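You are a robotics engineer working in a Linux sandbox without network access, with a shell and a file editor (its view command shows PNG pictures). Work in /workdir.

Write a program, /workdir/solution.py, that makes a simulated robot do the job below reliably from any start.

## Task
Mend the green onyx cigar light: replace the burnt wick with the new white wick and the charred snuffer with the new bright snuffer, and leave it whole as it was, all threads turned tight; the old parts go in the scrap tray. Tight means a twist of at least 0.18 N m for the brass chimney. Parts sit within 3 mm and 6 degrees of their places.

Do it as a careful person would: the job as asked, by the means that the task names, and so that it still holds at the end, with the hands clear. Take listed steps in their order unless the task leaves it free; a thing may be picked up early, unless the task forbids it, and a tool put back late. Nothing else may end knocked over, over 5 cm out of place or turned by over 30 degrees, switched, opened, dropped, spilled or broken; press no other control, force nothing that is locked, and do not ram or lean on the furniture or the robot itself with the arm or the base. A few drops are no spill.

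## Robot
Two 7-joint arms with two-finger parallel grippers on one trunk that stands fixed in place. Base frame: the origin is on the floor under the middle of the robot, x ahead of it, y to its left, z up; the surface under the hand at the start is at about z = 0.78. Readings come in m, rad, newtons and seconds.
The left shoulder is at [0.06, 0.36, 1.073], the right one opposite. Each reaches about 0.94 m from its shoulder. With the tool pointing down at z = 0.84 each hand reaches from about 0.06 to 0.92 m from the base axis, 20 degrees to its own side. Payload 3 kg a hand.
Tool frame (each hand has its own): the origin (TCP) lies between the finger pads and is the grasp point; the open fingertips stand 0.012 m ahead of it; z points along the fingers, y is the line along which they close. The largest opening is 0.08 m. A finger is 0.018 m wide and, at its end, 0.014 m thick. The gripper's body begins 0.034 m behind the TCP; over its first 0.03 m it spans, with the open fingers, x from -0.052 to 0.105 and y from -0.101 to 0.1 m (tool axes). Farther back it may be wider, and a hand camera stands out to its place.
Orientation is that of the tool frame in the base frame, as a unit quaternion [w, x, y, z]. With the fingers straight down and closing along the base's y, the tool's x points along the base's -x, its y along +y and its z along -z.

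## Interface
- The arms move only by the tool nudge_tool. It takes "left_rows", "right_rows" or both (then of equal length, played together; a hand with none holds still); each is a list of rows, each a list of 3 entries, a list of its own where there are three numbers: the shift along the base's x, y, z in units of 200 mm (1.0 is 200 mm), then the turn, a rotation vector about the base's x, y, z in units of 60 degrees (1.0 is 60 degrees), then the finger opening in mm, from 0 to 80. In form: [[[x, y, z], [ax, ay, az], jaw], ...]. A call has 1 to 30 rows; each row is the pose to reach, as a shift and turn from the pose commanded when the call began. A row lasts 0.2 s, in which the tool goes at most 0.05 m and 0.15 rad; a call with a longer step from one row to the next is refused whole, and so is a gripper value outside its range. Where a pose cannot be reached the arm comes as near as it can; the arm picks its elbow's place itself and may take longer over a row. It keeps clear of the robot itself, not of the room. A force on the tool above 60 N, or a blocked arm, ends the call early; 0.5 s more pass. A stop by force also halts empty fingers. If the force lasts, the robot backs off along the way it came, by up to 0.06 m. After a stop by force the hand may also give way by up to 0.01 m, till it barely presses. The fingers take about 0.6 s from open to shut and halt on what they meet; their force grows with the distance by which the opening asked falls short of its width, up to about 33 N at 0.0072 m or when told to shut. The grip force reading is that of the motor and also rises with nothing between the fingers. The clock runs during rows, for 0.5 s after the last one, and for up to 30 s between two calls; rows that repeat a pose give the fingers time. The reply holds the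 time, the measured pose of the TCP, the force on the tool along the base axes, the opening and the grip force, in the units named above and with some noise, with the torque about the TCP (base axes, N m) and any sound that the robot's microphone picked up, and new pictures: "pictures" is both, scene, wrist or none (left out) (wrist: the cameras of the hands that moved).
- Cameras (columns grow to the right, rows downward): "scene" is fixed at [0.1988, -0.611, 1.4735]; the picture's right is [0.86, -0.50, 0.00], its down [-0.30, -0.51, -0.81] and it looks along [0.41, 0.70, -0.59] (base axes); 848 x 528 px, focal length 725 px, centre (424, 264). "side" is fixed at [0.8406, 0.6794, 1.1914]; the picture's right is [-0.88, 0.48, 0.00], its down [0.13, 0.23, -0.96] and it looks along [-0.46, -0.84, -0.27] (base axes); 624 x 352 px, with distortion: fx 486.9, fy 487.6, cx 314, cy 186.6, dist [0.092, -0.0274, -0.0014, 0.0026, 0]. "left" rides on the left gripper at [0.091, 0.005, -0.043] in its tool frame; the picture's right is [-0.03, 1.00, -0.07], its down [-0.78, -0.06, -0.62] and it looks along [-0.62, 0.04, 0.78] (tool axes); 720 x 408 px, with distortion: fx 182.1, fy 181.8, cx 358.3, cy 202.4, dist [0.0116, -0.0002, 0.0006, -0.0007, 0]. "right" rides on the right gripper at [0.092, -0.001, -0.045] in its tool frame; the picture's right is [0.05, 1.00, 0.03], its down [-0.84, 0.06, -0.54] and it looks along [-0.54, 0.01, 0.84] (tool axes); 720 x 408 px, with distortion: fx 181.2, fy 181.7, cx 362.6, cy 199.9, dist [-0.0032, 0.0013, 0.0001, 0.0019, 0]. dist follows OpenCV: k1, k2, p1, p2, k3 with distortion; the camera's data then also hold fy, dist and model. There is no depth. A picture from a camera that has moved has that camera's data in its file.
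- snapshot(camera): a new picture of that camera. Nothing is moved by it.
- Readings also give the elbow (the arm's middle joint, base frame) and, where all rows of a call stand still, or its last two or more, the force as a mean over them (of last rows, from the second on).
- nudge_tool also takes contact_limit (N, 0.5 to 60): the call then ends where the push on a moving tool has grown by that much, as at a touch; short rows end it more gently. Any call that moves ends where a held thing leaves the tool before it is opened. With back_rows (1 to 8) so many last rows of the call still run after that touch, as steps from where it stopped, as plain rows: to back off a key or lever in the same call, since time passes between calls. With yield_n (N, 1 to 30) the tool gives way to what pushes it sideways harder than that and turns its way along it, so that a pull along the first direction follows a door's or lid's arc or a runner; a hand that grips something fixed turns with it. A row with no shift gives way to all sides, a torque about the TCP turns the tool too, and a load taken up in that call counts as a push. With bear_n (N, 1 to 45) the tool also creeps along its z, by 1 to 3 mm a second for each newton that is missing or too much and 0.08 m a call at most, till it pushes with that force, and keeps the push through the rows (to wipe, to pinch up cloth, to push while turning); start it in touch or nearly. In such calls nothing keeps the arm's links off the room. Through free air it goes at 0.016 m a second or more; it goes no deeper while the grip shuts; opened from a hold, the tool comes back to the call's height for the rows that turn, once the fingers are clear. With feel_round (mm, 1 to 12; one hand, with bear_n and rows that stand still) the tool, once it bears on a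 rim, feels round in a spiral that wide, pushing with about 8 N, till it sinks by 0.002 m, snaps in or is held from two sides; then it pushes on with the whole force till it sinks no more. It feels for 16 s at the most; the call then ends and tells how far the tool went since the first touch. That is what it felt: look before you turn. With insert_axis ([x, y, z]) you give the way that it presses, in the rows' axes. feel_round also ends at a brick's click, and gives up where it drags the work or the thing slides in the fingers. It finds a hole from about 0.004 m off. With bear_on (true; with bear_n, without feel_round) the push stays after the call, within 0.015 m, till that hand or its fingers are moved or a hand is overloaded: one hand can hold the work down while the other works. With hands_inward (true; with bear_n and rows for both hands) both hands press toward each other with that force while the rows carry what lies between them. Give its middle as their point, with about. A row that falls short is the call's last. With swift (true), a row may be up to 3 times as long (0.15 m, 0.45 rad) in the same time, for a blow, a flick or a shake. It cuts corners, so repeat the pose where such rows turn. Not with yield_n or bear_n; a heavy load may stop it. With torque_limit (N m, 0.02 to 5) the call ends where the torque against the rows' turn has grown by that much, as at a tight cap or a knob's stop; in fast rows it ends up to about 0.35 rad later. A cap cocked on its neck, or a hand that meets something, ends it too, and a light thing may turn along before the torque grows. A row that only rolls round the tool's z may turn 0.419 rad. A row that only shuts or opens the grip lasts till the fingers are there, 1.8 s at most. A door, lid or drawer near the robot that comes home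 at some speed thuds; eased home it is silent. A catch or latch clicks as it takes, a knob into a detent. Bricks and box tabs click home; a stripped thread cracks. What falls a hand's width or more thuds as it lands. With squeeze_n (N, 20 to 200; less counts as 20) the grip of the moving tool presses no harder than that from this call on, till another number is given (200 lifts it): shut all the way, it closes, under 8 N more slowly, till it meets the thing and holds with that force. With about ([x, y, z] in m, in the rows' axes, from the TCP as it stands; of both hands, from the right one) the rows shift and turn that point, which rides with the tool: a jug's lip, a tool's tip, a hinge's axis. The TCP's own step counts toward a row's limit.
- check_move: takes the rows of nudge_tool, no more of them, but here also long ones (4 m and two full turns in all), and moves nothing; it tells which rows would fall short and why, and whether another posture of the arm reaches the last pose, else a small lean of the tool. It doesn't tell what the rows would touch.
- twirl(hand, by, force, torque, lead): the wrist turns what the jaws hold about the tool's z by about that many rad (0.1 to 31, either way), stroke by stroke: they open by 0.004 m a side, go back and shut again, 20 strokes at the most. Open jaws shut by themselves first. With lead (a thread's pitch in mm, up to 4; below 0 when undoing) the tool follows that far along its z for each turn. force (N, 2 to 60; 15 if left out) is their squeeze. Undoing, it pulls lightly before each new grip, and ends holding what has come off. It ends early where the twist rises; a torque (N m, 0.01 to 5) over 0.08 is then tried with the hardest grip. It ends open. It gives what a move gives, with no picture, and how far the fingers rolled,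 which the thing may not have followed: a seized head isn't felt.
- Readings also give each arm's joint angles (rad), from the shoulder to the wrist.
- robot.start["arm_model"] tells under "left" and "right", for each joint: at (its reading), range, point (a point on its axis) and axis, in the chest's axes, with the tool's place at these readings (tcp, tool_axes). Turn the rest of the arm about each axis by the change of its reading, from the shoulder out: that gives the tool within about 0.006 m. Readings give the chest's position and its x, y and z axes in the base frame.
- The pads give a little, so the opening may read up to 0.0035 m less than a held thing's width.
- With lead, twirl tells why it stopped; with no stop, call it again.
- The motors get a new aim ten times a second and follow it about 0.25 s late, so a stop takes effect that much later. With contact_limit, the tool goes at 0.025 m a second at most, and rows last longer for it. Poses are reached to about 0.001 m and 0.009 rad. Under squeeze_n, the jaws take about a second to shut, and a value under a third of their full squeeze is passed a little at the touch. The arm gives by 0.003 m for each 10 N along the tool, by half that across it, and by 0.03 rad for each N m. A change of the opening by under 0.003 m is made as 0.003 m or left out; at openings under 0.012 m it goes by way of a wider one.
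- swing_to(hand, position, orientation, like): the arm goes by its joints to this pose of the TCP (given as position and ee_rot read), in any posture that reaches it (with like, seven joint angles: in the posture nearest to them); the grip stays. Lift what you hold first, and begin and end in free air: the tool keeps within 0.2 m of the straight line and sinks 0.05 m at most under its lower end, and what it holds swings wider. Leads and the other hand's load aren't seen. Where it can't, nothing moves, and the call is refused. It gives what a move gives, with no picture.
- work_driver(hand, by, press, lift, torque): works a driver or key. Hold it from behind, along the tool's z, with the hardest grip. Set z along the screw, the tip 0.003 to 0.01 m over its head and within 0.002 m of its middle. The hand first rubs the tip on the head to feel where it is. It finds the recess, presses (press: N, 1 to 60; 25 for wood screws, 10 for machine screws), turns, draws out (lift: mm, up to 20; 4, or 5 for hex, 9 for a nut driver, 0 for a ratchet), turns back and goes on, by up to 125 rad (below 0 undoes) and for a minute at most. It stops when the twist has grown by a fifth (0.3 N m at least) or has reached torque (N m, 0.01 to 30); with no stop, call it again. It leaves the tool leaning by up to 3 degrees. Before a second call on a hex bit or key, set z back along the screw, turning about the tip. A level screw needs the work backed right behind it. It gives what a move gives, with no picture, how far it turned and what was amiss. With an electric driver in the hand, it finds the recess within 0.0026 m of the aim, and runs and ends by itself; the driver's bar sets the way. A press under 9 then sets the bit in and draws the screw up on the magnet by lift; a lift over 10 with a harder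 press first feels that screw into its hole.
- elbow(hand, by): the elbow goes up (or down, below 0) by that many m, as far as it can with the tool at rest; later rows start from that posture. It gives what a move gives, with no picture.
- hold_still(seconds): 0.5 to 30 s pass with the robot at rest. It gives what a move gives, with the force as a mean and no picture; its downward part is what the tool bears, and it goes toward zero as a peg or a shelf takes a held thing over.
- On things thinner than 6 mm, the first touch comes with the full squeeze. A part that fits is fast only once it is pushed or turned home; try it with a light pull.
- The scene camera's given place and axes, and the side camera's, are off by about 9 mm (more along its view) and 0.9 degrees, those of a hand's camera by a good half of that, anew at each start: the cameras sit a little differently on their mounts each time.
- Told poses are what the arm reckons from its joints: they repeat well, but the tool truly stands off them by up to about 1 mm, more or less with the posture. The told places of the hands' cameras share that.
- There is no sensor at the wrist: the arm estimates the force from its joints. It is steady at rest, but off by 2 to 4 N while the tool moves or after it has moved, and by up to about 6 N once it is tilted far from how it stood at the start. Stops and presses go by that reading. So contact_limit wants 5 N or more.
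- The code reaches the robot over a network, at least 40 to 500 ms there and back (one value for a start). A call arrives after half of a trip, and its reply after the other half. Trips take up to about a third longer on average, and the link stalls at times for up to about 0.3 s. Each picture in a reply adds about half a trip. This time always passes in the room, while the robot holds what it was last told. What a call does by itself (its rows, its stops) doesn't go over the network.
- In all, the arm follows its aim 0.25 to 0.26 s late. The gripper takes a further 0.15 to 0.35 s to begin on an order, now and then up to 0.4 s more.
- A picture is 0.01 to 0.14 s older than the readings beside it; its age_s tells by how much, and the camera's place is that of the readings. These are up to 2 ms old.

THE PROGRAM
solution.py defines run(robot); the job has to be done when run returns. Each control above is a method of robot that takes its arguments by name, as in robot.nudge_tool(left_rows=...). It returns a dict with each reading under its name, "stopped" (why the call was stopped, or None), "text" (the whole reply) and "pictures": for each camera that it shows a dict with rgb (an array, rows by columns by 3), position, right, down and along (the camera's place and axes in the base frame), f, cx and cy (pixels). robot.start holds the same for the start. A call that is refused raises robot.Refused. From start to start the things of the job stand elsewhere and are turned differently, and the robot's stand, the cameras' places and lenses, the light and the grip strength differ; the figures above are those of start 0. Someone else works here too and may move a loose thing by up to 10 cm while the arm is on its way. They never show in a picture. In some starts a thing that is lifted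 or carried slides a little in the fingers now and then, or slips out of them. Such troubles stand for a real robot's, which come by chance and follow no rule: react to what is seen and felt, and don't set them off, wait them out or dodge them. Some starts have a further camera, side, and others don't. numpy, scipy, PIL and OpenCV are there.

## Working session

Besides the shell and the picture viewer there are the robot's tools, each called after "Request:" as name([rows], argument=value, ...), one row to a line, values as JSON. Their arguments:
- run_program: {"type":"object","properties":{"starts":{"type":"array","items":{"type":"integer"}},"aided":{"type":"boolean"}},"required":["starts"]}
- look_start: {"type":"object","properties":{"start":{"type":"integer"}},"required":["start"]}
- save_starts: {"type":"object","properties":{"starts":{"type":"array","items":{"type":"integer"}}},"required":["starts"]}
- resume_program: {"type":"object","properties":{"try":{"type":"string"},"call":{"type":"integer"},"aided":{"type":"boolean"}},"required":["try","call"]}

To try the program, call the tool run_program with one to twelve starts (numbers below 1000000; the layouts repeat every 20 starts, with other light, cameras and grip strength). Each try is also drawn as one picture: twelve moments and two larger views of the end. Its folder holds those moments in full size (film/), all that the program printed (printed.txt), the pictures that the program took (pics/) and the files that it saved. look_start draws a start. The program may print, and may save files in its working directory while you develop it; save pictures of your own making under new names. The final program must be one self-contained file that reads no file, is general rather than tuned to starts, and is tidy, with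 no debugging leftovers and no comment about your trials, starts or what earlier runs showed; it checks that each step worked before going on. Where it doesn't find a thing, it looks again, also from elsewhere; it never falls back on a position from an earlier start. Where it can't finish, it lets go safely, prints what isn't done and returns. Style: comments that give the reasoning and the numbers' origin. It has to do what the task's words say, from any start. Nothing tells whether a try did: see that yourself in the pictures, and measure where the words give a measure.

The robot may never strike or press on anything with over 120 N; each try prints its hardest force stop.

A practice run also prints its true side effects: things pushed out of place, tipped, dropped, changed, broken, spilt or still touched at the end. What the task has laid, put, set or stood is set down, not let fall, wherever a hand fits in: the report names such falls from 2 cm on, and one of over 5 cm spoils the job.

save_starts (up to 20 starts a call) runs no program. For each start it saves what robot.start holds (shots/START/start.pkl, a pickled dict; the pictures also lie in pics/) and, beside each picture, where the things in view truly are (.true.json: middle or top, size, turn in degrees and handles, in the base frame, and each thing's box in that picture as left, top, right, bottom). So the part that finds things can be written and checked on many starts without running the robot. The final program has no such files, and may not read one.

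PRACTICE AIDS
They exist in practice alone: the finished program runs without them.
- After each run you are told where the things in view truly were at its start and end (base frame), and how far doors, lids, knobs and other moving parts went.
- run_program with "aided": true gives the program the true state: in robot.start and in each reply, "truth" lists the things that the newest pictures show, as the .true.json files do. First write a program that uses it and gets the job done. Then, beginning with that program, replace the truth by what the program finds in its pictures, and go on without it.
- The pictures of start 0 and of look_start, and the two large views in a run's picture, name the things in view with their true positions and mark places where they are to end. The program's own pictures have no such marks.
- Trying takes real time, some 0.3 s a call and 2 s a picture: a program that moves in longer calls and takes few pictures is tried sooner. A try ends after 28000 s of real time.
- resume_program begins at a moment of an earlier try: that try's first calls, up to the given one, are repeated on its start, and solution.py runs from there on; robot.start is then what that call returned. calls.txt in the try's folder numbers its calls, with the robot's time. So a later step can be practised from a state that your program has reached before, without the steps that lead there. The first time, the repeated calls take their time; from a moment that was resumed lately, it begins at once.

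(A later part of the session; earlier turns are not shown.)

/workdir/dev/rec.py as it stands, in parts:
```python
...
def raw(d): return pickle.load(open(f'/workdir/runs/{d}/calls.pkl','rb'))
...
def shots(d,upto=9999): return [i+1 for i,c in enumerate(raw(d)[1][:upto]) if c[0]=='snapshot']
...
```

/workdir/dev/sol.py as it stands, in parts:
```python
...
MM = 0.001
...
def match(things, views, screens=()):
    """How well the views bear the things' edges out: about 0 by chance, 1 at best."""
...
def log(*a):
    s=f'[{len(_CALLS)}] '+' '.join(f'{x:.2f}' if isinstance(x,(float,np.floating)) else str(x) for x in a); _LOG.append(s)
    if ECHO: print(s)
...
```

Request:
run_program(starts=[6,21,23,25,32,40], aided=true)

```text
start 6: the program ran to its end; ended at 1118 s after 468 calls; force stops 0; side effects: none; picture: runs/038_start6/film.png
truly, at the start (base frame, m): white wick middle [0.425, -0.199, 0.761], turned 78.0 degrees; brass chimney middle [0.524, -0.072, 0.834], turned -97.0 degrees; bright snuffer middle [0.535, -0.207, 0.77], turned -39.0 degrees; charred snuffer middle [0.524, -0.072, 0.865], turned -97.0 degrees; scrap top [0.507, 0.055, 0.757], turned 66.0 degrees; cotton swab middle [0.54, -0.418, 0.826], turned 112.0 degrees; cotton swab middle [0.515, -0.446, 0.826], turned 112.0 degrees; cotton swab middle [0.577, -0.421, 0.826], turned 112.0 degrees; small screwdriver middle [0.605, -0.401, 0.81], turned -48.0 degrees; scrap tray middle [0.507, 0.055, 0.762], turned 66.0 degrees; yellow polishing cloth middle [0.699, 0.004, 0.742], its own corners [[0.615, 0.107, 0.743], [0.595, -0.074, 0.742], [0.777, -0.096, 0.743], [0.797, 0.086, 0.742]], 100% lying open; wooden tool block middle [0.559, -0.42, 0.763], turned -68.0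 degrees; onyx cigar light body middle [0.524, -0.072, 0.795], turned -97.0 degrees; toothbrush middle [0.655, -0.333, 0.75], turned -5.0 degrees; green job board middle [0.476, -0.066, 0.765], turned -97.0 degrees; swab tin lid middle [0.867, 0.001, 0.764], turned to -0.0 degrees (shut 0.0, open 102.0)
truly, at the end (base frame, m): white wick middle [0.524, -0.071, 0.817], turned 23.0 degrees; brass chimney middle [0.524, -0.071, 0.834], turned -174.0 degrees; bright snuffer middle [0.524, -0.071, 0.864], turned -32.0 degrees; burnt wick middle [0.527, 0.039, 0.764], turned -107.0 degrees; charred snuffer middle [0.49, 0.067, 0.775], turned 64.0 degrees; scrap top [0.509, 0.06, 0.757], turned 67.0 degrees; cotton swab middle [0.515, -0.446, 0.826], turned 112.0 degrees; cotton swab middle [0.54, -0.418, 0.826], turned 112.0 degrees; cotton swab middle [0.577, -0.421, 0.826], turned 112.0 degrees; small screwdriver middle [0.605, -0.401, 0.81], turned -48.0 degrees; wooden tool block middle [0.559, -0.42, 0.763], turned -68.0 degrees
truly, parts that move: swab tin lid turns from 0 (shut) to 102 (open) degrees: -0 at the start, -0 to -0 on the way, -0 at the end
Trouble with the charred snuffer: gremlin.
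Trouble with the charred snuffer: the charred snuffer is not where it was.
Trouble with the white wick: gremlin.
Trouble with the white wick: the right hand found no way.
Trouble with the white wick: the right hand found no way.
Trouble with the white wick: the right hand found no way.
Trouble with the chimney: gremlin.

start 21: the program ran to its end; ended at 939 s after 390 calls; force stops 0; side effects: none; picture: runs/038_start21/film.png
truly, at the start (base frame, m): white wick middle [0.503, -0.042, 0.717], turned -135.0 degrees; brass chimney middle [0.626, 0.079, 0.785], turned -93.0 degrees; bright snuffer middle [0.523, -0.005, 0.725], turned 129.0 degrees; charred snuffer middle [0.626, 0.079, 0.813], turned -93.0 degrees; scrap top [0.614, 0.209, 0.713], turned 179.0 degrees; cotton swab middle [0.725, -0.232, 0.774], turned 122.0 degrees; cotton swab middle [0.742, -0.204, 0.774], turned 122.0 degrees; cotton swab middle [0.775, -0.2, 0.774], turned 122.0 degrees; small screwdriver middle [0.796, -0.178, 0.76], turned -38.0 degrees; scrap tray middle [0.614, 0.209, 0.718], turned 179.0 degrees; wooden tool block middle [0.759, -0.202, 0.718], turned -58.0 degrees; toothbrush middle [0.81, -0.058, 0.707], turned -29.0 degrees; onyx cigar light body middle [0.626, 0.079, 0.748], turned -93.0 degrees; green job board middle [0.581, 0.081, 0.72], turned -93.0 degrees; yellow polishing cloth middle [0.787, 0.207, 0.7], its own corners [[0.691, 0.29, 0.7], [0.703, 0.116, 0.7], [0.878, 0.127, 0.7], [0.866, 0.301, 0.7]], 100% lying open; sooty swab middle [0.97, -0.211, 0.701], turned -92.0 degrees
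truly, at the end (base frame, m): white wick middle [0.626, 0.079, 0.769], turned 53.0 degrees; brass chimney middle [0.626, 0.079, 0.784], turned 170.0 degrees; bright snuffer middle [0.626, 0.079, 0.813], turned 71.0 degrees; burnt wick middle [0.617, 0.186, 0.72], turned 54.0 degrees; charred snuffer middle [0.616, 0.232, 0.729], turned 67.0 degrees; scrap top [0.614, 0.21, 0.713], turned 179.0 degrees
truly, parts that move: swab tin lid turns from 0 (shut) to 102 (open) degrees: -0 at the start, -0 to -0 on the way, -0 at the end
Trouble with the charred snuffer: gremlin.
Trouble with the collar: gremlin.
Trouble with the chimney: gremlin.
Trouble with the bright snuffer: the part left the fingers.

start 23: the program ran to its end; ended at 740 s after 352 calls; force stops 0; side effects: none; picture: runs/038_start23/film.png
truly, at the start (base frame, m): white wick middle [0.593, -0.287, 0.734], turned 109.0 degrees; brass chimney middle [0.648, -0.051, 0.813], turned -94.0 degrees; bright snuffer middle [0.634, -0.16, 0.753], turned -2.0 degrees; charred snuffer middle [0.648, -0.051, 0.842], turned -94.0 degrees; scrap top [0.611, 0.07, 0.741], turned -172.0 degrees; cotton swab middle [0.699, -0.351, 0.805], turned 78.0 degrees; cotton swab middle [0.732, -0.342, 0.805], turned 78.0 degrees; cotton swab middle [0.76, -0.364, 0.805], turned 78.0 degrees; small screwdriver middle [0.792, -0.362, 0.79], turned -82.0 degrees; wooden tool block middle [0.746, -0.353, 0.746], turned -102.0 degrees; toothbrush middle [0.821, -0.217, 0.735], turned -27.0 degrees; scrap tray middle [0.611, 0.07, 0.746], turned -172.0 degrees; onyx cigar light body middle [0.648, -0.051, 0.777], turned -94.0 degrees; green job board middle [0.603, -0.048, 0.748], turned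 -94.0 degrees; glass spirit pot middle [0.918, -0.323, 0.742], turned -58.0 degrees; felt polishing block middle [0.889, -0.089, 0.739], turned -81.0 degrees
truly, at the end (base frame, m): white wick middle [0.647, -0.05, 0.797], turned 120.0 degrees; brass chimney middle [0.648, -0.051, 0.813], turned 131.0 degrees; bright snuffer middle [0.648, -0.051, 0.842], turned -50.0 degrees; burnt wick middle [0.618, 0.047, 0.747], turned 113.0 degrees; charred snuffer middle [0.609, 0.093, 0.757], turned -98.0 degrees; scrap top [0.611, 0.07, 0.741], turned -172.0 degrees
truly, parts that move: swab tin lid turns from 0 (shut) to 102 (open) degrees: -0 at the start, -0 to -0 on the way, -0 at the end
Trouble with the chimney: gremlin.
Trouble with the burnt wick: the burnt wick is not where it was.
Trouble with the white wick: the white wick is not where it was.
Trouble with the white wick: gremlin.
Trouble with the collar: gremlin.

start 25: the program ran to its end; ended at 716 s after 372 calls; force stops 0; side effects: none; picture: runs/038_start25/film.png
truly, at the start (base frame, m): white wick middle [0.6, -0.07, 0.739], turned 17.0 degrees; brass chimney middle [0.665, -0.041, 0.809], turned -85.0 degrees; bright snuffer middle [0.651, -0.21, 0.748], turned 111.0 degrees; charred snuffer middle [0.665, -0.041, 0.838], turned -85.0 degrees; scrap top [0.614, 0.08, 0.736], turned 60.0 degrees; cotton swab middle [0.722, -0.35, 0.791], turned 141.0 degrees; cotton swab middle [0.715, -0.38, 0.791], turned 141.0 degrees; cotton swab middle [0.75, -0.337, 0.791], turned 141.0 degrees; small screwdriver middle [0.762, -0.311, 0.778], turned -19.0 degrees; wooden tool block middle [0.736, -0.343, 0.738], turned -39.0 degrees; scrap tray middle [0.614, 0.08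, 0.74], turned 60.0 degrees; onyx cigar light body middle [0.665, -0.041, 0.772], turned -85.0 degrees; green job board middle [0.619, -0.045, 0.743], turned -85.0 degrees; toothbrush middle [0.827, -0.252, 0.729], turned 1.0 degrees; yellow polishing cloth middle [0.836, 0.075, 0.722], its own corners [[0.745, 0.166, 0.722], [0.744, -0.01, 0.722], [0.921, -0.013, 0.722], [0.922, 0.163, 0.722]], 100% lying open
truly, at the end (base frame, m): white wick middle [0.665, -0.042, 0.793], turned -8.0 degrees; brass chimney middle [0.665, -0.041, 0.809], turned 2.0 degrees; bright snuffer middle [0.665, -0.041, 0.838], turned 147.0 degrees; burnt wick middle [0.597, 0.09, 0.742], turned 144.0 degrees; charred snuffer middle [0.63, 0.068, 0.753], turned -5.0 degrees; scrap top [0.614, 0.08, 0.736], turned 60.0 degrees
truly, parts that move: swab tin lid turns from 0 (shut) to 102 (open) degrees: -0 at the start, -0 to -0 on the way, -0 at the end
Trouble with the charred snuffer: the part left the fingers.
Trouble with the chimney: gremlin.
Trouble with the burnt wick: the burnt wick is not where it was.
Trouble with the white wick: gremlin.
Trouble with the chimney: gremlin.

start 32: the program ran to its end; ended at 777 s after 384 calls; force stops 0; side effects: none; picture: runs/038_start32/film.png
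truly, at the start (base frame, m): white wick middle [0.517, -0.222, 0.81], turned -162.0 degrees; brass chimney middle [0.664, -0.053, 0.886], turned -97.0 degrees; bright snuffer middle [0.559, -0.299, 0.802], turned 109.0 degrees; charred snuffer middle [0.664, -0.053, 0.917], turned -97.0 degrees; scrap top [0.657, 0.066, 0.806], turned 104.0 degrees; cotton swab middle [0.69, -0.44, 0.869], turned 88.0 degrees; cotton swab middle [0.722, -0.426, 0.869], turned 88.0 degrees; scrap tray middle [0.657, 0.066, 0.811], turned 104.0 degrees; cotton swab middle [0.753, -0.443, 0.869], turned 88.0 degrees; onyx cigar light body middle [0.664, -0.053, 0.845], turned -97.0 degrees; small screwdriver middle [0.785, -0.436, 0.855], turned -72.0 degrees; green job board middle [0.614, -0.047, 0.814], turned -97.0 degrees; wooden tool block middle [0.737, -0.434, 0.81], turned -92.0 degrees; toothbrush middle [0.798, -0.337, 0.798], turned -5.0 degrees; yellow polishing cloth middle [0.854, 0.042, 0.791], its own corners [[0.762, 0.15, 0.791], [0.746, -0.044, 0.791], [0.941, -0.062, 0.792], [0.957, 0.133, 0.791]], 100% lying open
truly, at the end (base frame, m): white wick middle [0.662, -0.053, 0.868], turned 34.0 degrees; brass chimney middle [0.662, -0.053, 0.886], turned 20.0 degrees; bright snuffer middle [0.662, -0.053, 0.917], turned -58.0 degrees; burnt wick middle [0.681, 0.067, 0.813], turned -125.0 degrees; charred snuffer middle [0.631, 0.06, 0.824], turned -91.0 degrees; scrap top [0.656, 0.066, 0.806], turned 104.0 degrees; cotton swab middle [0.69, -0.44, 0.869], turned 88.0 degrees
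truly, parts that move: swab tin lid turns from 0 (shut) to 102 (open) degrees: -0 at the start, -0 to -0 on the way, -0 at the end
Trouble with the chimney: gremlin.
Trouble with the collar: gremlin.
Trouble with the collar: the collar is not where it was.
Trouble with the collar: the collar is not where it was.
Trouble with the collar: the collar is not where it was.
Trouble with the collar: the collar is not where it was.
Trouble with the chimney: gremlin.

start 40: the program ran to its end; ended at 1554 s after 666 calls; force stops 2, the hardest at 93 N; side effects: none; picture: runs/038_start40/film.png
truly, at the start (base frame, m): white wick middle [0.594, -0.194, 0.8], turned 13.0 degrees; brass chimney middle [0.549, -0.019, 0.876], turned -91.0 degrees; bright snuffer middle [0.598, -0.135, 0.809], turned -81.0 degrees; charred snuffer middle [0.549, -0.019, 0.907], turned -91.0 degrees; scrap top [0.427, -0.009, 0.796], turned -168.0 degrees; cotton swab middle [0.678, -0.368, 0.867], turned 131.0 degrees; cotton swab middle [0.663, -0.404, 0.867], turned 131.0 degrees; cotton swab middle [0.716, -0.358, 0.867], turned 131.0 degrees; yellow polishing cloth middle [0.75, 0.075, 0.781], its own corners [[0.657, 0.181, 0.781], [0.643, -0.013, 0.781], [0.837, -0.028, 0.781], [0.851, 0.166, 0.781]], 100% lying open; onyx cigar light body middle [0.549, -0.019, 0.835], turned -91.0 degrees; small screwdriver middle [0.736, -0.329, 0.851], turned -29.0 degrees; wooden tool block middle [0.697, -0.363, 0.802], turned -49.0 degrees; green job board middle [0.498, -0.018, 0.804], turned -91.0 degrees; scrap tray middle [0.427, -0.009, 0.801], turned -168.0 degrees; swab tin lid middle [0.919, 0.064, 0.803], turned to -0.0 degrees (shut 0.0, open 102.0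); toothbrush middle [0.728, -0.251, 0.789], turned -26.0 degrees
truly, at the end (base frame, m): white wick middle [0.623, -0.013, 0.858], turned 65.0 degrees; brass chimney middle [0.623, -0.012, 0.876], turned -19.0 degrees; bright snuffer middle [0.605, 0.079, 0.811], turned -117.0 degrees; burnt wick middle [0.508, -0.034, 0.804], turned -122.0 degrees; charred snuffer middle [0.623, -0.012, 0.907], turned -82.0 degrees; scrap top [0.499, -0.006, 0.796], turned -167.0 degrees; cotton swab middle [0.664, -0.404, 0.867], turned 131.0 degrees; cotton swab middle [0.678, -0.368, 0.867], turned 131.0 degrees; cotton swab middle [0.716, -0.358, 0.867], turned 131.0 degrees
truly, parts that move: swab tin lid turns from 0 (shut) to 102 (open) degrees: -0 at the start, -0 to -0 on the way, -0 at the end
Trouble with the charred snuffer: gremlin.
Trouble with the charred snuffer: no hand can get at the charred snuffer.
Trouble with the charred snuffer: no hand can get at the charred snuffer.
Trouble with the charred snuffer: the charred snuffer was not found.
Trouble with the charred snuffer: the charred snuffer was not found.
Trouble with the charred snuffer: the charred snuffer was not found.
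Trouble with the charred snuffer: the charred snuffer was not found.
Trouble with the chimney: the lighter is not where it was.
Trouble with the collar: gremlin.
Trouble with the white wick: gremlin.
Trouble with the bright snuffer: the right hand was stopped on its way: stopped in row 2 (right hand): the force on the tool passed its limit at 93 N (the readings are from after the stop); the commanded pose is now the measured one.
Trouble with the bright snuffer: nothing was felt where the seat should be.
Trouble with the bright snuffer: the part left the fingers.
Trouble with the bright snuffer: the bright snuffer did not go in.
Trouble with the bright snuffer: the bright snuffer is not where it was.
Trouble with the bright snuffer: the bright snuffer is not where it was.
Trouble with the bright snuffer: the right hand was stopped on its way: stopped in row 12 (right hand): the force on the tool passed its limit at 73 N (the readings are from after the stop); the commanded pose is now the measured one.
Stopped, as the right hand was stopped on its way: stopped in row 12 (right hand): the force on the tool passed its limit at 73 N (the readings are from after the stop); the commanded pose is now the measured one. Not done: mount the bright snuffer, review the charred snuffer, review the burnt wick
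```

```bash
cd /workdir && dev/lg 038_start40 36 130 | grep -v " plan .* inf" | awk 'NR<=42'; cat > dev/moves.py <<'E'
from rec import *
d=sys.argv[1]; names=sys.argv[2:]
last={}
for s in shots(d):
    for t in raw(d)[1][s-1][2].get('truth') or []:
        if 'centre' in t and any(n in t['name'] for n in names):
            c=np.array(t['centre']); l=last.get(t['name'])
            if l is not None and np.linalg.norm(c-l[1])>.004: print(t['name'],l[0],s,((c-l[1])/MM).round(),c.round(3).tolist(),t.get('tilt'))
            last[t['name']]=(s,c)
E
dev/py dev/moves.py 038_start40 board onyx snuffer | head -20
```

```text
[40] GREMLIN [('white wick', 1), ('collar', 0), ('charred snuffer', 0)]
[44] GREMLIN drop charred snuffer 3 18
[44] TROUBLE gremlin
[51] lighter 2 0.56 [-1.61 -0.35 0. ] E[-1.53 -0.26 -0.06]
[51] seat charred snuffer [0.09 0.03 0.33 0.3 ] [-5.71 -0.54 6.77] 1.28 E[1.86 1.15 -0.02] tilt 1/0
[55] locate charred snuffer [0.57 0.44 0.05 0.25] 0.57 0.27 E[-0.81 -7.66 -80.7 ] tilt 0/0
[59] locate charred snuffer [0.58 0.46 0.4 0.53] 0.58 0.17 E[-10.93 -6.07 -81. ] tilt 0/0
[59] TROUBLE no hand can get at the charred snuffer
[65] lighter 2 0.58 [-0.09 0.63 0. ] E[-1.62 0.37 -0.06]
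[65] seat charred snuffer [0.09 -0.01 0.08 -0.05] [0.01 -0.11 -0.4 ] 1.56 E[7.42 2.39 -7.19] tilt 2/0
[69] locate charred snuffer [0.08 0.5 0.38 0.47] 0.50 0.08 E[-0.82 -8.86 -79.33] tilt 56/0
[69] guess 0.49 E[-42.56 7.63 -105.92] tilt 87/0
[73] locate charred snuffer [0.24 0.3 0.34 0.32] 0.34 0.49 E[-49.02 4.56 -106.58] tilt 90/0
[73] guess 0.37 E[-2.02 23.28 -79.14] tilt 55/0
[78] locate charred snuffer [0.51 0.13 0.09 0.01] 0.51 0.05 E[8.13 18.9 -80.83] tilt 0/0
[83] locate charred snuffer [0.49 0.29 0.29 0.31] 0.60 0.03 E[8.84 18.35 -80.95] tilt 0/0
[83] TROUBLE no hand can get at the charred snuffer
[90] lighter 2 0.57 [0.19 -0.69 0. ] E[-1.43 -0.31 -0.06]
[90] seat charred snuffer [0.06 0.05 0.25 0.22] [-4.66 0.02 6.68] 1.64 E[2.87 1.58 -0.11] tilt 2/0
[94] locate charred snuffer [0.06 0.05 0.18 0.06] 0.18 0.01 E[10.48 17.53 -83.14] tilt 89/0
[94] guess 0.41 E[8.19 16.72 -83.19] tilt 89/0
[100] locate charred snuffer [0.54 0.34 0.39 0.2 ] 0.54 0.09 E[12.2 20.17 -80.63] tilt 0/0
[105] locate charred snuffer [0.5 0.36 0.36 0.45] 0.50 0.09 E[13.81 19.08 -80.25] tilt 0/0
[105] guess 0.33 E[-49.34 23.84 -108.78] tilt 116/0
[109] locate charred snuffer [0.18 0.28 0.31 0.25] 0.31 0.33 E[-49.89 21.29 -106. ] tilt 90/0
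[121] guess 0.35 E[-128.49 -69.35 -103.62] tilt 0/0
[125] locate charred snuffer [0.2 0.27 0.25 0.26] 0.27 0.29 E[-141.38 -77.43 -101.82] tilt 54/0
[125] guess 0.32 E[-303.33 33.32 -115.62] tilt 0/0
[129] locate charred snuffer [-0.1 0.25 0.3 0.24] 0.30 0.22 E[-303.64 23.43 -117.95] tilt 86/0
[142] mount 1722 1383 [4.05 -0.34 1.77] [0.13 -0.27 0.13] 0.79
[142] guess 0.39 E[-285.35 -25.57 -114.22] tilt 52/0
[148] locate charred snuffer [0.09 0.12 0. 0.08] 0.12 -0.11 E[-285.13 -17.88 -115.59] tilt 58/0
[148] guess 0.32 E[-161.42 53.06 -106.41] tilt 124/0
[154] locate charred snuffer [0.23 0.12 0.15 0.26] 0.26 0.32 E[-153.89 48.18 -104.82] tilt 119/0
[154] TROUBLE the charred snuffer was not found
[169] guess 0.35 E[-128.53 -68.59 -103.16] tilt 0/0
[173] locate charred snuffer [0.21 0.25 0.25 0.25] 0.25 0.29 E[-141.7 -77.13 -101.77] tilt 55/0
[173] guess 0.32 E[-306.86 154.37 -118.2 ] tilt 88/0
[177] locate charred snuffer [0.07 0.14 0.11 0.06] 0.14 -0.05 E[-310.96 157.11 -113.76] tilt 54/0
[177] guess 0.31 E[-300.53 27.1 -114.44] tilt 54/0
[181] locate charred snuffer [0.03 0.05 0.14 0.1 ] 0.14 -0.06 E[-301.6 19.49 -117.83] tilt 88/0
[194] guess 0.38 E[-285.2 -19.79 -114.51] tilt 54/0
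charred snuffer 24 49 [-10.  -2.   6.] [0.539, -0.021, 0.913] 0
bright snuffer 299 303 [ 3. -4.  0.] [0.601, -0.139, 0.809] 0
charred snuffer 299 303 [47. -3.  2.] [0.586, -0.024, 0.915] 16
onyx cigar light body 299 303 [17. -4. 10.] [0.565, -0.023, 0.845] 16
green job board 299 303 [ 5. -3.  0.] [0.503, -0.021, 0.804] 0
charred snuffer 303 307 [-34.   2.  -6.] [0.552, -0.022, 0.909] 0
onyx cigar light body 303 307 [-13.   0. -10.] [0.552, -0.023, 0.835] 0
charred snuffer 327 359 [-27. 106. -29.] [0.525, 0.084, 0.88] 0
charred snuffer 359 364 [  0.   1. -35.] [0.525, 0.085, 0.845] 0
charred snuffer 364 366 [ 10. -18.   0.] [0.535, 0.067, 0.845] 0
charred snuffer 472 477 [ 14. -90. 120.] [0.55, -0.022, 0.965] 0
charred snuffer 477 484 [  1.   0. -52.] [0.551, -0.022, 0.913] 0
charred snuffer 484 522 [ 0.  1. -4.] [0.551, -0.021, 0.909] 0
bright snuffer 530 535 [-48. 117. 134.] [0.552, -0.021, 0.943] 0
charred snuffer 530 535 [-5. 12.  0.] [0.546, -0.009, 0.909] 5
onyx cigar light body 530 535 [-5. 12.  0.] [0.546, -0.01, 0.835] 0
green job board 530 535 [-4. 10.  0.] [0.497, -0.01, 0.804] 0
bright snuffer 535 538 [-27. 106. -97.] [0.525, 0.085, 0.846] 1
charred snuffer 535 538 [ 0.  4. -2.] [0.546, -0.005, 0.907] 0
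onyx cigar light body 535 538 [0. 5. 0.] [0.546, -0.005, 0.835] 0
```

```bash
cd /workdir && cat > dev/stats.py <<'E'
import glob,re,sys,numpy as np
key=sys.argv[1]; R={}
for f in sorted(sum((glob.glob(f'/workdir/runs/{p}*/log.txt') for p in sys.argv[2:]),[])):
    for l in open(f):
        m=re.match(r'\[(\d+)\] locate ([a-z ]+) \[.*?\] (\S+) (\S+) E\[(.*?)\] tilt (\d+)/(\d+)',l) if key=='locate' else re.match(r'\[(\d+)\] confirm ([a-z ]+) (\S+) ()\[.*?\] E\[(.*?)\] tilt (\d+)/(\d+)',l)
        if m:
            e=np.linalg.norm(np.array(m[5].split(),float)); dt=abs(int(m[6])-int(m[7])); dt=min(dt,abs(180-dt)) if m[2] in('collar','chimney') else dt
            R.setdefault((m[2],'ok' if e<3.5 and dt<10 else 'near' if e<15 else 'FALSE'),[]).append((float(m[3]),f[15:-8].replace('start','')+':'+m[1]))
for k,v in sorted(R.items()):
    v.sort(reverse=k[1]!='ok'); print(k,len(v),'med',np.median([a for a,_ in v]).round(2),' '.join(f'{a}@{b}' for a,b in v[:5]))
E
python3 dev/stats.py locate 036 037 038; python3 dev/stats.py confirm 036 037 038; dev/lg 038_start32 0 140 | grep -A22 "drop collar"; dev/lg 038_start6 0 140 | grep -A16 "drop white"
```

```text
('bright snuffer', 'FALSE') 4 med 0.16 0.51@38_40:617 0.2@38_40:662 0.11@38_21:318 0.02@38_40:556
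('bright snuffer', 'near') 1 med 0.74 0.74@38_40:646
('bright snuffer', 'ok') 39 med 0.96 0.74@36_7:232 0.76@38_21:343 0.77@37_17:264 0.77@37_4:242 0.79@37_4:260
('burnt wick', 'ok') 21 med 0.87 0.7@37_14:286 0.72@37_13:296 0.74@38_32:382 0.76@36_14:302 0.77@37_18:301
('charred snuffer', 'FALSE') 31 med 0.28 0.6@38_40:83 0.58@38_40:59 0.57@38_40:55 0.56@38_6:53 0.54@38_40:100
('charred snuffer', 'near') 1 med 0.47 0.47@38_21:53
('charred snuffer', 'ok') 26 med 1.08 0.86@38_21:59 0.86@38_21:65 0.86@38_6:101 0.95@38_6:461 0.96@38_21:84
('chimney', 'FALSE') 2 med 0.18 0.23@38_21:236 0.12@38_25:252
('chimney', 'near') 1 med 0.32 0.32@38_40:466
('chimney', 'ok') 32 med 1.0 0.82@38_40:470 0.9@37_13:191 0.9@38_21:244 0.94@38_21:240 0.96@36_14:203
('collar', 'FALSE') 4 med 0.02 0.06@37_17:168 0.04@38_32:154 -0.0@38_40:381 -0.01@38_21:150
('collar', 'ok') 35 med 0.75 0.6@37_13:170 0.6@37_16:147 0.63@38_32:191 0.64@36_16:164 0.66@38_32:166
('white wick', 'FALSE') 2 med 0.08 0.11@38_23:168 0.06@36_16:123
('white wick', 'ok') 63 med 0.9 0.72@36_19:121 0.72@37_3:126 0.72@37_3:146 0.72@38_23:131 0.74@37_18:146
('bright snuffer', 'FALSE') 3 med 0.02 0.45@37_11:312 0.02@38_40:656 -0.01@38_40:640
('bright snuffer', 'near') 2 med 0.62 0.79@36_16:255 0.46@38_40:577
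('bright snuffer', 'ok') 34 med 0.8 0.52@38_21:339 0.54@37_17:267 0.61@36_14:264 0.66@37_14:246 0.66@38_40:530
('burnt wick', 'near') 13 med 0.66 0.74@38_32:122 0.74@38_21:169 0.73@37_14:111 0.7@37_13:121 0.68@36_15:110
('burnt wick', 'ok') 9 med 0.75 0.49@37_18:138 0.55@37_8:118 0.65@36_19:113 0.75@36_16:112 0.75@36_7:121
('charred snuffer', 'near') 2 med 0.26 0.38@38_6:135 0.15@38_6:95
('charred snuffer', 'ok') 25 med 0.93 0.8@37_17:67 0.81@38_23:48 0.82@37_8:52 0.82@38_6:85 0.83@37_11:113
('chimney', 'ok') 44 med 0.84 0.66@36_19:90 0.67@38_40:364 0.7@37_13:91 0.7@38_40:472 0.73@37_3:90
('collar', 'ok') 47 med 0.45 -0.22@38_32:173 -0.22@38_32:185 -0.22@38_32:198 -0.2@38_32:160 0.25@38_40:448
('white wick', 'near') 1 med 0.17 0.17@38_23:144
('white wick', 'ok') 48 med 0.72 0.44@36_16:140 0.45@37_3:140 0.47@36_14:157 0.51@36_14:130 0.51@37_14:134
[104] GREMLIN drop collar 8 9
[104] TROUBLE gremlin
[110] locate collar [0.68 0.49] 0.79 -0.06 E[0.64 0.09 0.51] tilt 0/0
[110] plan burnt wick right 6.00
[112] lighter 1 0.51 [0.18 0.9 0. ] E[0.58 0.75 1.38]
[114] grip burnt wick right pitch 35.00 off [0.26 0.59 -0.02] gap -1.76 [-1. 0.8 2.2] G 64.8
[117] tray there 0.70
[118] held burnt wick E[0.2 0.57 0.03] tilt 70/70
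[119] set down -2.07 [1. 2.1 3.9]
[122] confirm burnt wick 0.74 [-1.08 -0.32 -0.22] E[-0.84 -0.18 6.35] tilt 70/80
[126] lighter 2 0.68 [-0.3 -0.88 0. ] E[0.28 -0.13 1.38]
[126] absent white wick [0.01, -0.03, -0.02]
[132] locate white wick [0.14 0.84] 0.94 0.80 E[0.28 -0.29 0.89] tilt 89/90
[132] plan white wick right 6.59
[134] confirm white wick 0.75 [0.12 0.02 -0.23] E[0.38 -0.27 0.67] tilt 89/90
[136] grip white wick right pitch 80.00 off [0.14 0.72 0.41] gap -0.96 [-0.2 0.5 1.6] G 65.2
[141] held white wick E[-0.55 0.24 0.23] tilt 0/2
[144] insert white wick [-0.25 0.34 -0.12] [2.3 5.1 1.9]
[150] lighter 2 0.62 [-0.07 -0.26 0. ] E[0.21 -0.39 1.38]
[150] seat white wick [0.26 0.06 0. 0.02] [-0.61 0.3 0.47] 0.30 E[-0.4 -0.06 0.74] tilt 0/0
[150] absent collar [0.05, -0.03, -0.13]
[154] locate collar [0.04 -0. ] 0.04 0.03 E[-54.28 -56.15 1.2 ] tilt 0/0
[154] guess 0.59 E[-0.68 -0.24 0.47] tilt 0/0
[233] GREMLIN drop white wick 5 7
[233] TROUBLE gremlin
[236] swing
[238] TROUBLE the right hand found no way
[244] locate white wick [0.06 0.85] 0.94 0.71 E[-0.12 -0.03 0.64] tilt 90/90
[244] absent white wick [0.11, 0.19, 0.05]
[248] locate white wick [0.06 0.84] 0.94 0.75 E[-0.09 0.08 0.58] tilt 90/90
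[248] plan white wick right 9.59
[248] plan white wick left 9.71
[248] plan white wick right 5.41
[248] plan white wick right 3.32
[248] swing
[250] TROUBLE the right hand found no way
[256] locate white wick [0.15 0.84] 0.93 0.73 E[-0.07 0.08 0.55] tilt 90/90
[256] absent white wick [0.11, 0.19, 0.05]
[260] locate white wick [-0.02 0.84] 0.94 0.72 E[-0.02 -0.04 0.58] tilt 90/90
[260] plan white wick right 11.15
```

```bash
cd /workdir; ls; ls dev runs | head -150; wc -l src/*.py
```

```text
dev
pics
runs
shots
solution.py
src
start0
v
dev:
aid.py
build.py
calls.py
fuzz.py
head1.py
lg
lib0.py
mont.py
moves.py
py
rec.py
sol.py
stats.py
sub.py
t_felt.py
t_find.py
vis0.py
wrap.py
x_drop.py
x_pull.py
x_survey.py
x_t.py

runs:
002_start0
003_start12
004_start11
005_start11
006_start11
007_start11
008_start11
009_start11
010_start11
011_start11
012_start11
013_start11
014_start11
015_start0
015_start14
016_start0
016_start1
016_start12
016_start13
016_start19
016_start2
016_start5
016_start7
017_start0
017_start2
018_start2
019_start2
020_start2
021_start2
022_start2
023_start1
023_start3
023_start4
023_start5
023_start6
023_start7
023_start8
023_start9
024_start2
025_start2
026_start2
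027_start2
028_start0
028_start2
029_start0
029_start2
030_start2
031_start0
032_start0
033_start0
034_start1
034_start12
034_start2
034_start5
035_start12
035_start14
035_start16
035_start19
035_start7
035_start9
036_start10
036_start14
036_start15
036_start16
036_start19
036_start7
037_start11
037_start13
037_start14
037_start16
037_start17
037_start18
037_start3
037_start4
037_start6
037_start8
038_start21
038_start23
038_start25
038_start32
038_start40
038_start6
  131 src/10_geometry.py
  107 src/20_arm.py
  170 src/30_shapes.py
  135 src/35_kit.py
  155 src/40_cameras.py
   87 src/45_fitting.py
  163 src/47_search.py
  299 src/50_hands.py
  239 src/60_planning.py
  205 src/65_looking.py
  390 src/70_job.py
 2081 total
```

```bash
cd /workdir; cat src/65_looking.py
```

```text
# ----------------------------------------------------------------- looking

class Lookout:
    """Keeps the bench up to date from the hands' pictures."""

    # Camera azimuth and lean in degrees, and how far to the hand's own side it looks (m).
    # Both angles vary widely, which is what reveals the camera's mount.
    SURVEY = ((180, -10, 0.06), (120, -10, 0.08), (60, -15, 0.05),
              (150, 20, 0.05), (180, -30, 0.0), (225, 10, 0.02))
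    SURE = 0.5      # half of a thing's edges borne out; chance gives 0

    def __init__(self, rig, bench):
        self.rig, self.bench = rig, bench
        self.lighter_views = []     # close ones, as long as the lighter has not been touched

    def use(self, hand, *supposed):
        """Clears the way for a hand; returns the space that it then has."""
        other = hand.other
        if np.linalg.norm(other.pose.p - other.rest.p) > 0.03:
            Space(self.bench, other, others=[hand, *supposed]).travel(other.rest)
        return Space(self.bench, hand, others=[other, *supposed])

    def survey(self, hand):
        """Six views of the whole work place from above its clutter."""
        space, middle, views = self.use(hand), self.bench.board.pose.p, []
        if not hand.load:
            hand.jaw = 0.08
        for azimuth, lean, aside in self.SURVEY:
            pose = aimed(hand, tool_down(hand.side * azimuth * DEG, lean * DEG),
                         middle + (0.03, hand.side * aside, 0), Space.CLUTTER_HEIGHT + 0.03, 0.6)
            nearer = np.arange(0, 0.2, 0.03)
            _, poses = cheapest(space, [pose + way * unit((hand.rest.p - pose.p) * (1, 1, 0))
                                        for way in nearer], 0.08, 10 * nearer)
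            if poses:
                space.travel(*poses)
                views.append(hand.look())
        if not hand.mount:
            hand.mount = find_mount(views, middle - BOARD_THICKNESS * MM * Z)
            for view in views:
                view.pose = view.told * hand.mount
        return views

    def close_views(self, part, hands=None, slant=0.0):
        """Two close views of a part by the first hand that can get them, and that hand."""
        seated = self.bench.seated(part)    # it may be there after all, so that place is spared too
        for hand in hands or self.rig.hands:
            if viewpoints(self.use(hand, seated), part, slant):
                if not hand.mount:
                    self.survey(hand)
                space, views, hand.jaw = self.use(hand, seated), [], 0.08
                for pose in viewpoints(space, part, slant):
                    space.travel(pose)
                    views.append(hand.look())
                return views, hand
        return [], None

    # --- the things that stay

    def find_board(self):
        pictures = self.rig.robot.start["pictures"]
        views = [View(pictures[name]) for name in ("scene", "left", "right")]
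        for ahead in (0.5, 0.6, 0.42):
            for hand in self.rig.hands:     # at the height they start at, which is clear
                hand.go(Pose((ahead, 0.24 * hand.side, hand.pose.p[2]), tool_down(np.pi, -15 * DEG)))
                views.append(hand.look())
            with contextlib.suppress(Trouble):
                self.bench.board.pose, self.bench.board.scale = find_felt(views)
                return
        raise Trouble("the board was not found")

    def find_lighter(self, views):
        bench = self.bench
        pose, scale = find_felt(views)
        boards = [fit([bench.board.at(pose * Pose(R=turn(half * Z)), scale)], views, (),
                      0.01, 0.02, (0, 0, 0.1), 0.1) for half in (0, np.pi)]
        board, = max(boards, key=lambda board: match(board, views))
        bench.board.pose, bench.board.scale = board.pose, board.scale
        lighter = bench.lighter.at(Pose(board.outer(LIGHTER_ON_BOARD), board.pose.R), board.scale)
        bench.set_lighter(best_shift([lighter], views, 0.105, 0.003).pose, board.scale)
        log("board", match([board], views), board.scale / MM, err(board))  # DEV
        self.refit_lighter(views, 0.002, 0.01)

    def refit_lighter(self, views, height=0.0, growth=0.0):
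        """Follows the lighter, which has play in its cleats."""
        bench = self.bench
        whole = fit([bench.lighter, *bench.stack], views, [bench.board], 0.003,
                    (0.005, 0.005, height), (0, 0, 0.03), growth)
        shift = whole[0].pose.p - bench.lighter.pose.p
        log("lighter", len(views), match(whole, views[-1:], [bench.board]), shift / MM, err(whole[0]))  # DEV
        if match(whole, views[-1:], [bench.board]) < 0.4 * self.SURE:
            raise Moved("the lighter is not where it was")
        bench.board.pose = bench.board.pose + shift * (Z if growth else 1)
        bench.set_lighter(whole[0].pose, whole[0].scale)

    def find_tray(self, views):
        tray, score = find_tray(self.bench, views)
        log("tray", score, err(tray))  # DEV
        if score < self.SURE:
            raise Trouble("the tray was not found")
        self.bench.tray = tray

    def tray_has_moved(self, hand):
        """Looks whether the tray is still under the hand, and finds it anew if not."""
        tray, view = self.bench.tray, hand.look()
        screens = self.bench.things(tray)
        seen = fit([tray], [view], screens, 0.003, (0.002, 0.002, 0), (0, 0, 0.03))
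        log("tray there", match(seen, [view], screens))  # DEV
        if match(seen, [view], screens) > self.SURE / 2:
            return False
        self.find_tray(self.survey(hand))
        return True

    def find_things(self):
        """Looks the work place over with one hand after the other, till one finds it all."""
        for hand in 2 * self.rig.hands:
            try:
                return self.look_over(hand)
            except Trouble as trouble:
                print(f"Trouble while looking round: {trouble}.")
        raise Trouble("the things of the job were not found")

    def look_over(self, hand):
        """Finds everything from afar, and the lighter from close by as well."""
        bench, views = self.bench, self.survey(hand)
        self.find_lighter(views)
        self.find_tray(views)
        for part in (bench.new_snuffer, bench.new_wick):
            if part not in bench.stack:
                found = find_part(bench, part, views)
                part.pose = found[0][0].pose if found else None
                log(part.name, [round(s, 2) for _, s in found[:4]], err(part))  # DEV
        self.refit_lighter(views + self.close_views(bench.seated(bench.chimney))[0], 0.002, 0.01)

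    # --- the parts

    def inspect(self, part):
        """Looks at where a part belongs, from so low that it would stand out against the room."""
        self.lighter_views, _ = self.close_views(self.bench.seated(part), slant=25 * DEG)
        self.refit_lighter(self.lighter_views)

    def look_at_seat(self, part):
        """Finds out whether a part is the top one on the lighter, and how it sits there."""
        bench = self.bench
        if part in bench.stack:
            bench.stack.remove(part)
        part.pose = bench.seated(part).pose
        self.inspect(part)
        seat, screens = bench.seated(part), bench.things(part)
        fits = [fit([seat.at(seat.pose + rise * MM * Z)], self.lighter_views, screens,
                    0.002, 0.002, (0.05, 0.05, 0)) for rise in (0, 4, 8, 12)]
        scores = [match(seen, self.lighter_views, screens) for seen in fits]
        seen, = fits[np.argmax(np.add(scores, (0.08, 0, 0, 0)))]    # in doubt it is right down
        log("seat", part.name, np.array(scores), (seen.middle - seat.middle) / MM, seen.pose.tilt / DEG, err(seen))  # DEV
        # The new wick's edges are faint, brass against brass, but it covers the neck's hole.
        if (not neck_is_open(bench.lighter, self.lighter_views) if part is bench.new_wick
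                else max(scores) > 0.7 * self.SURE):
            part.pose = seen.pose
            bench.stack.append(part)

    def guesses(self, part, views):
        """Where a part may be: where it was, elsewhere in the newest views, or farther off."""
        if part.pose:
            fall = part.underside - self.bench.floor(part.middle)
            yield part.at(part.pose + -fall * (fall > 0.02) * Z)
        for hand in (None, *self.rig.hands):
            wider, tried = self.survey(hand) if hand else views, []
            for guess, score in find_part(self.bench, part, wider) if wider else ():
                if (score > 0.6 * self.SURE and len(tried) < 3
                        and all(np.linalg.norm(guess.middle - spot) > 0.02 for spot in tried)):
                    tried.append(guess.middle)
                    log("guess", score, err(guess))  # DEV
                    yield guess

    def locate(self, part, hands=None):
        """Finds a loose part exactly, from close by; returns the views and whose they are."""
        bench, views = self.bench, []
        for guess in self.guesses(part, views):
            part.pose = guess.pose
            views[:], hand = self.close_views(part, hands)
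            spot = np.array([*part.middle[:2], bench.floor(part.middle)])
            tries = [try_rest(bench, part, spot, tilt * DEG, views) for tilt in part.rests]
            same, score = settle(bench, part, views)
            # In doubt it has stayed as it was.
            seen, score = max(tries + [(same, score + 0.1 * (score > self.SURE))],
                              key=lambda pair: pair[1])
            log("locate", part.name, np.array([s for _, s in tries]), score, tone_step(seen, views), err(seen))  # DEV
            if score > self.SURE:
                if part is bench.chimney:
                    seen = max(seen, seen.end_for_end(), key=partial(beading, views=views))
                    log("beads", beading(seen, views), beading(seen.end_for_end(), views), err(seen))  # DEV
                part.pose = seen.pose
                return views, hand
            part.pose = None
        raise Trouble(f"the {part.name} was not found")

    def confirm(self, part, views):
        """Checks in the newest of the views that a loose part is where it is thought to be."""
        seen, _ = settle(self.bench, part, views)
        score = likeness(self.bench, seen, views[-1:])
        log("confirm", part.name, score, (seen.middle - part.middle) / MM, err(seen))  # DEV
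        if score < self.SURE / 2:
            raise Trouble(f"the {part.name} is not where it was")
        part.pose = seen.pose
```

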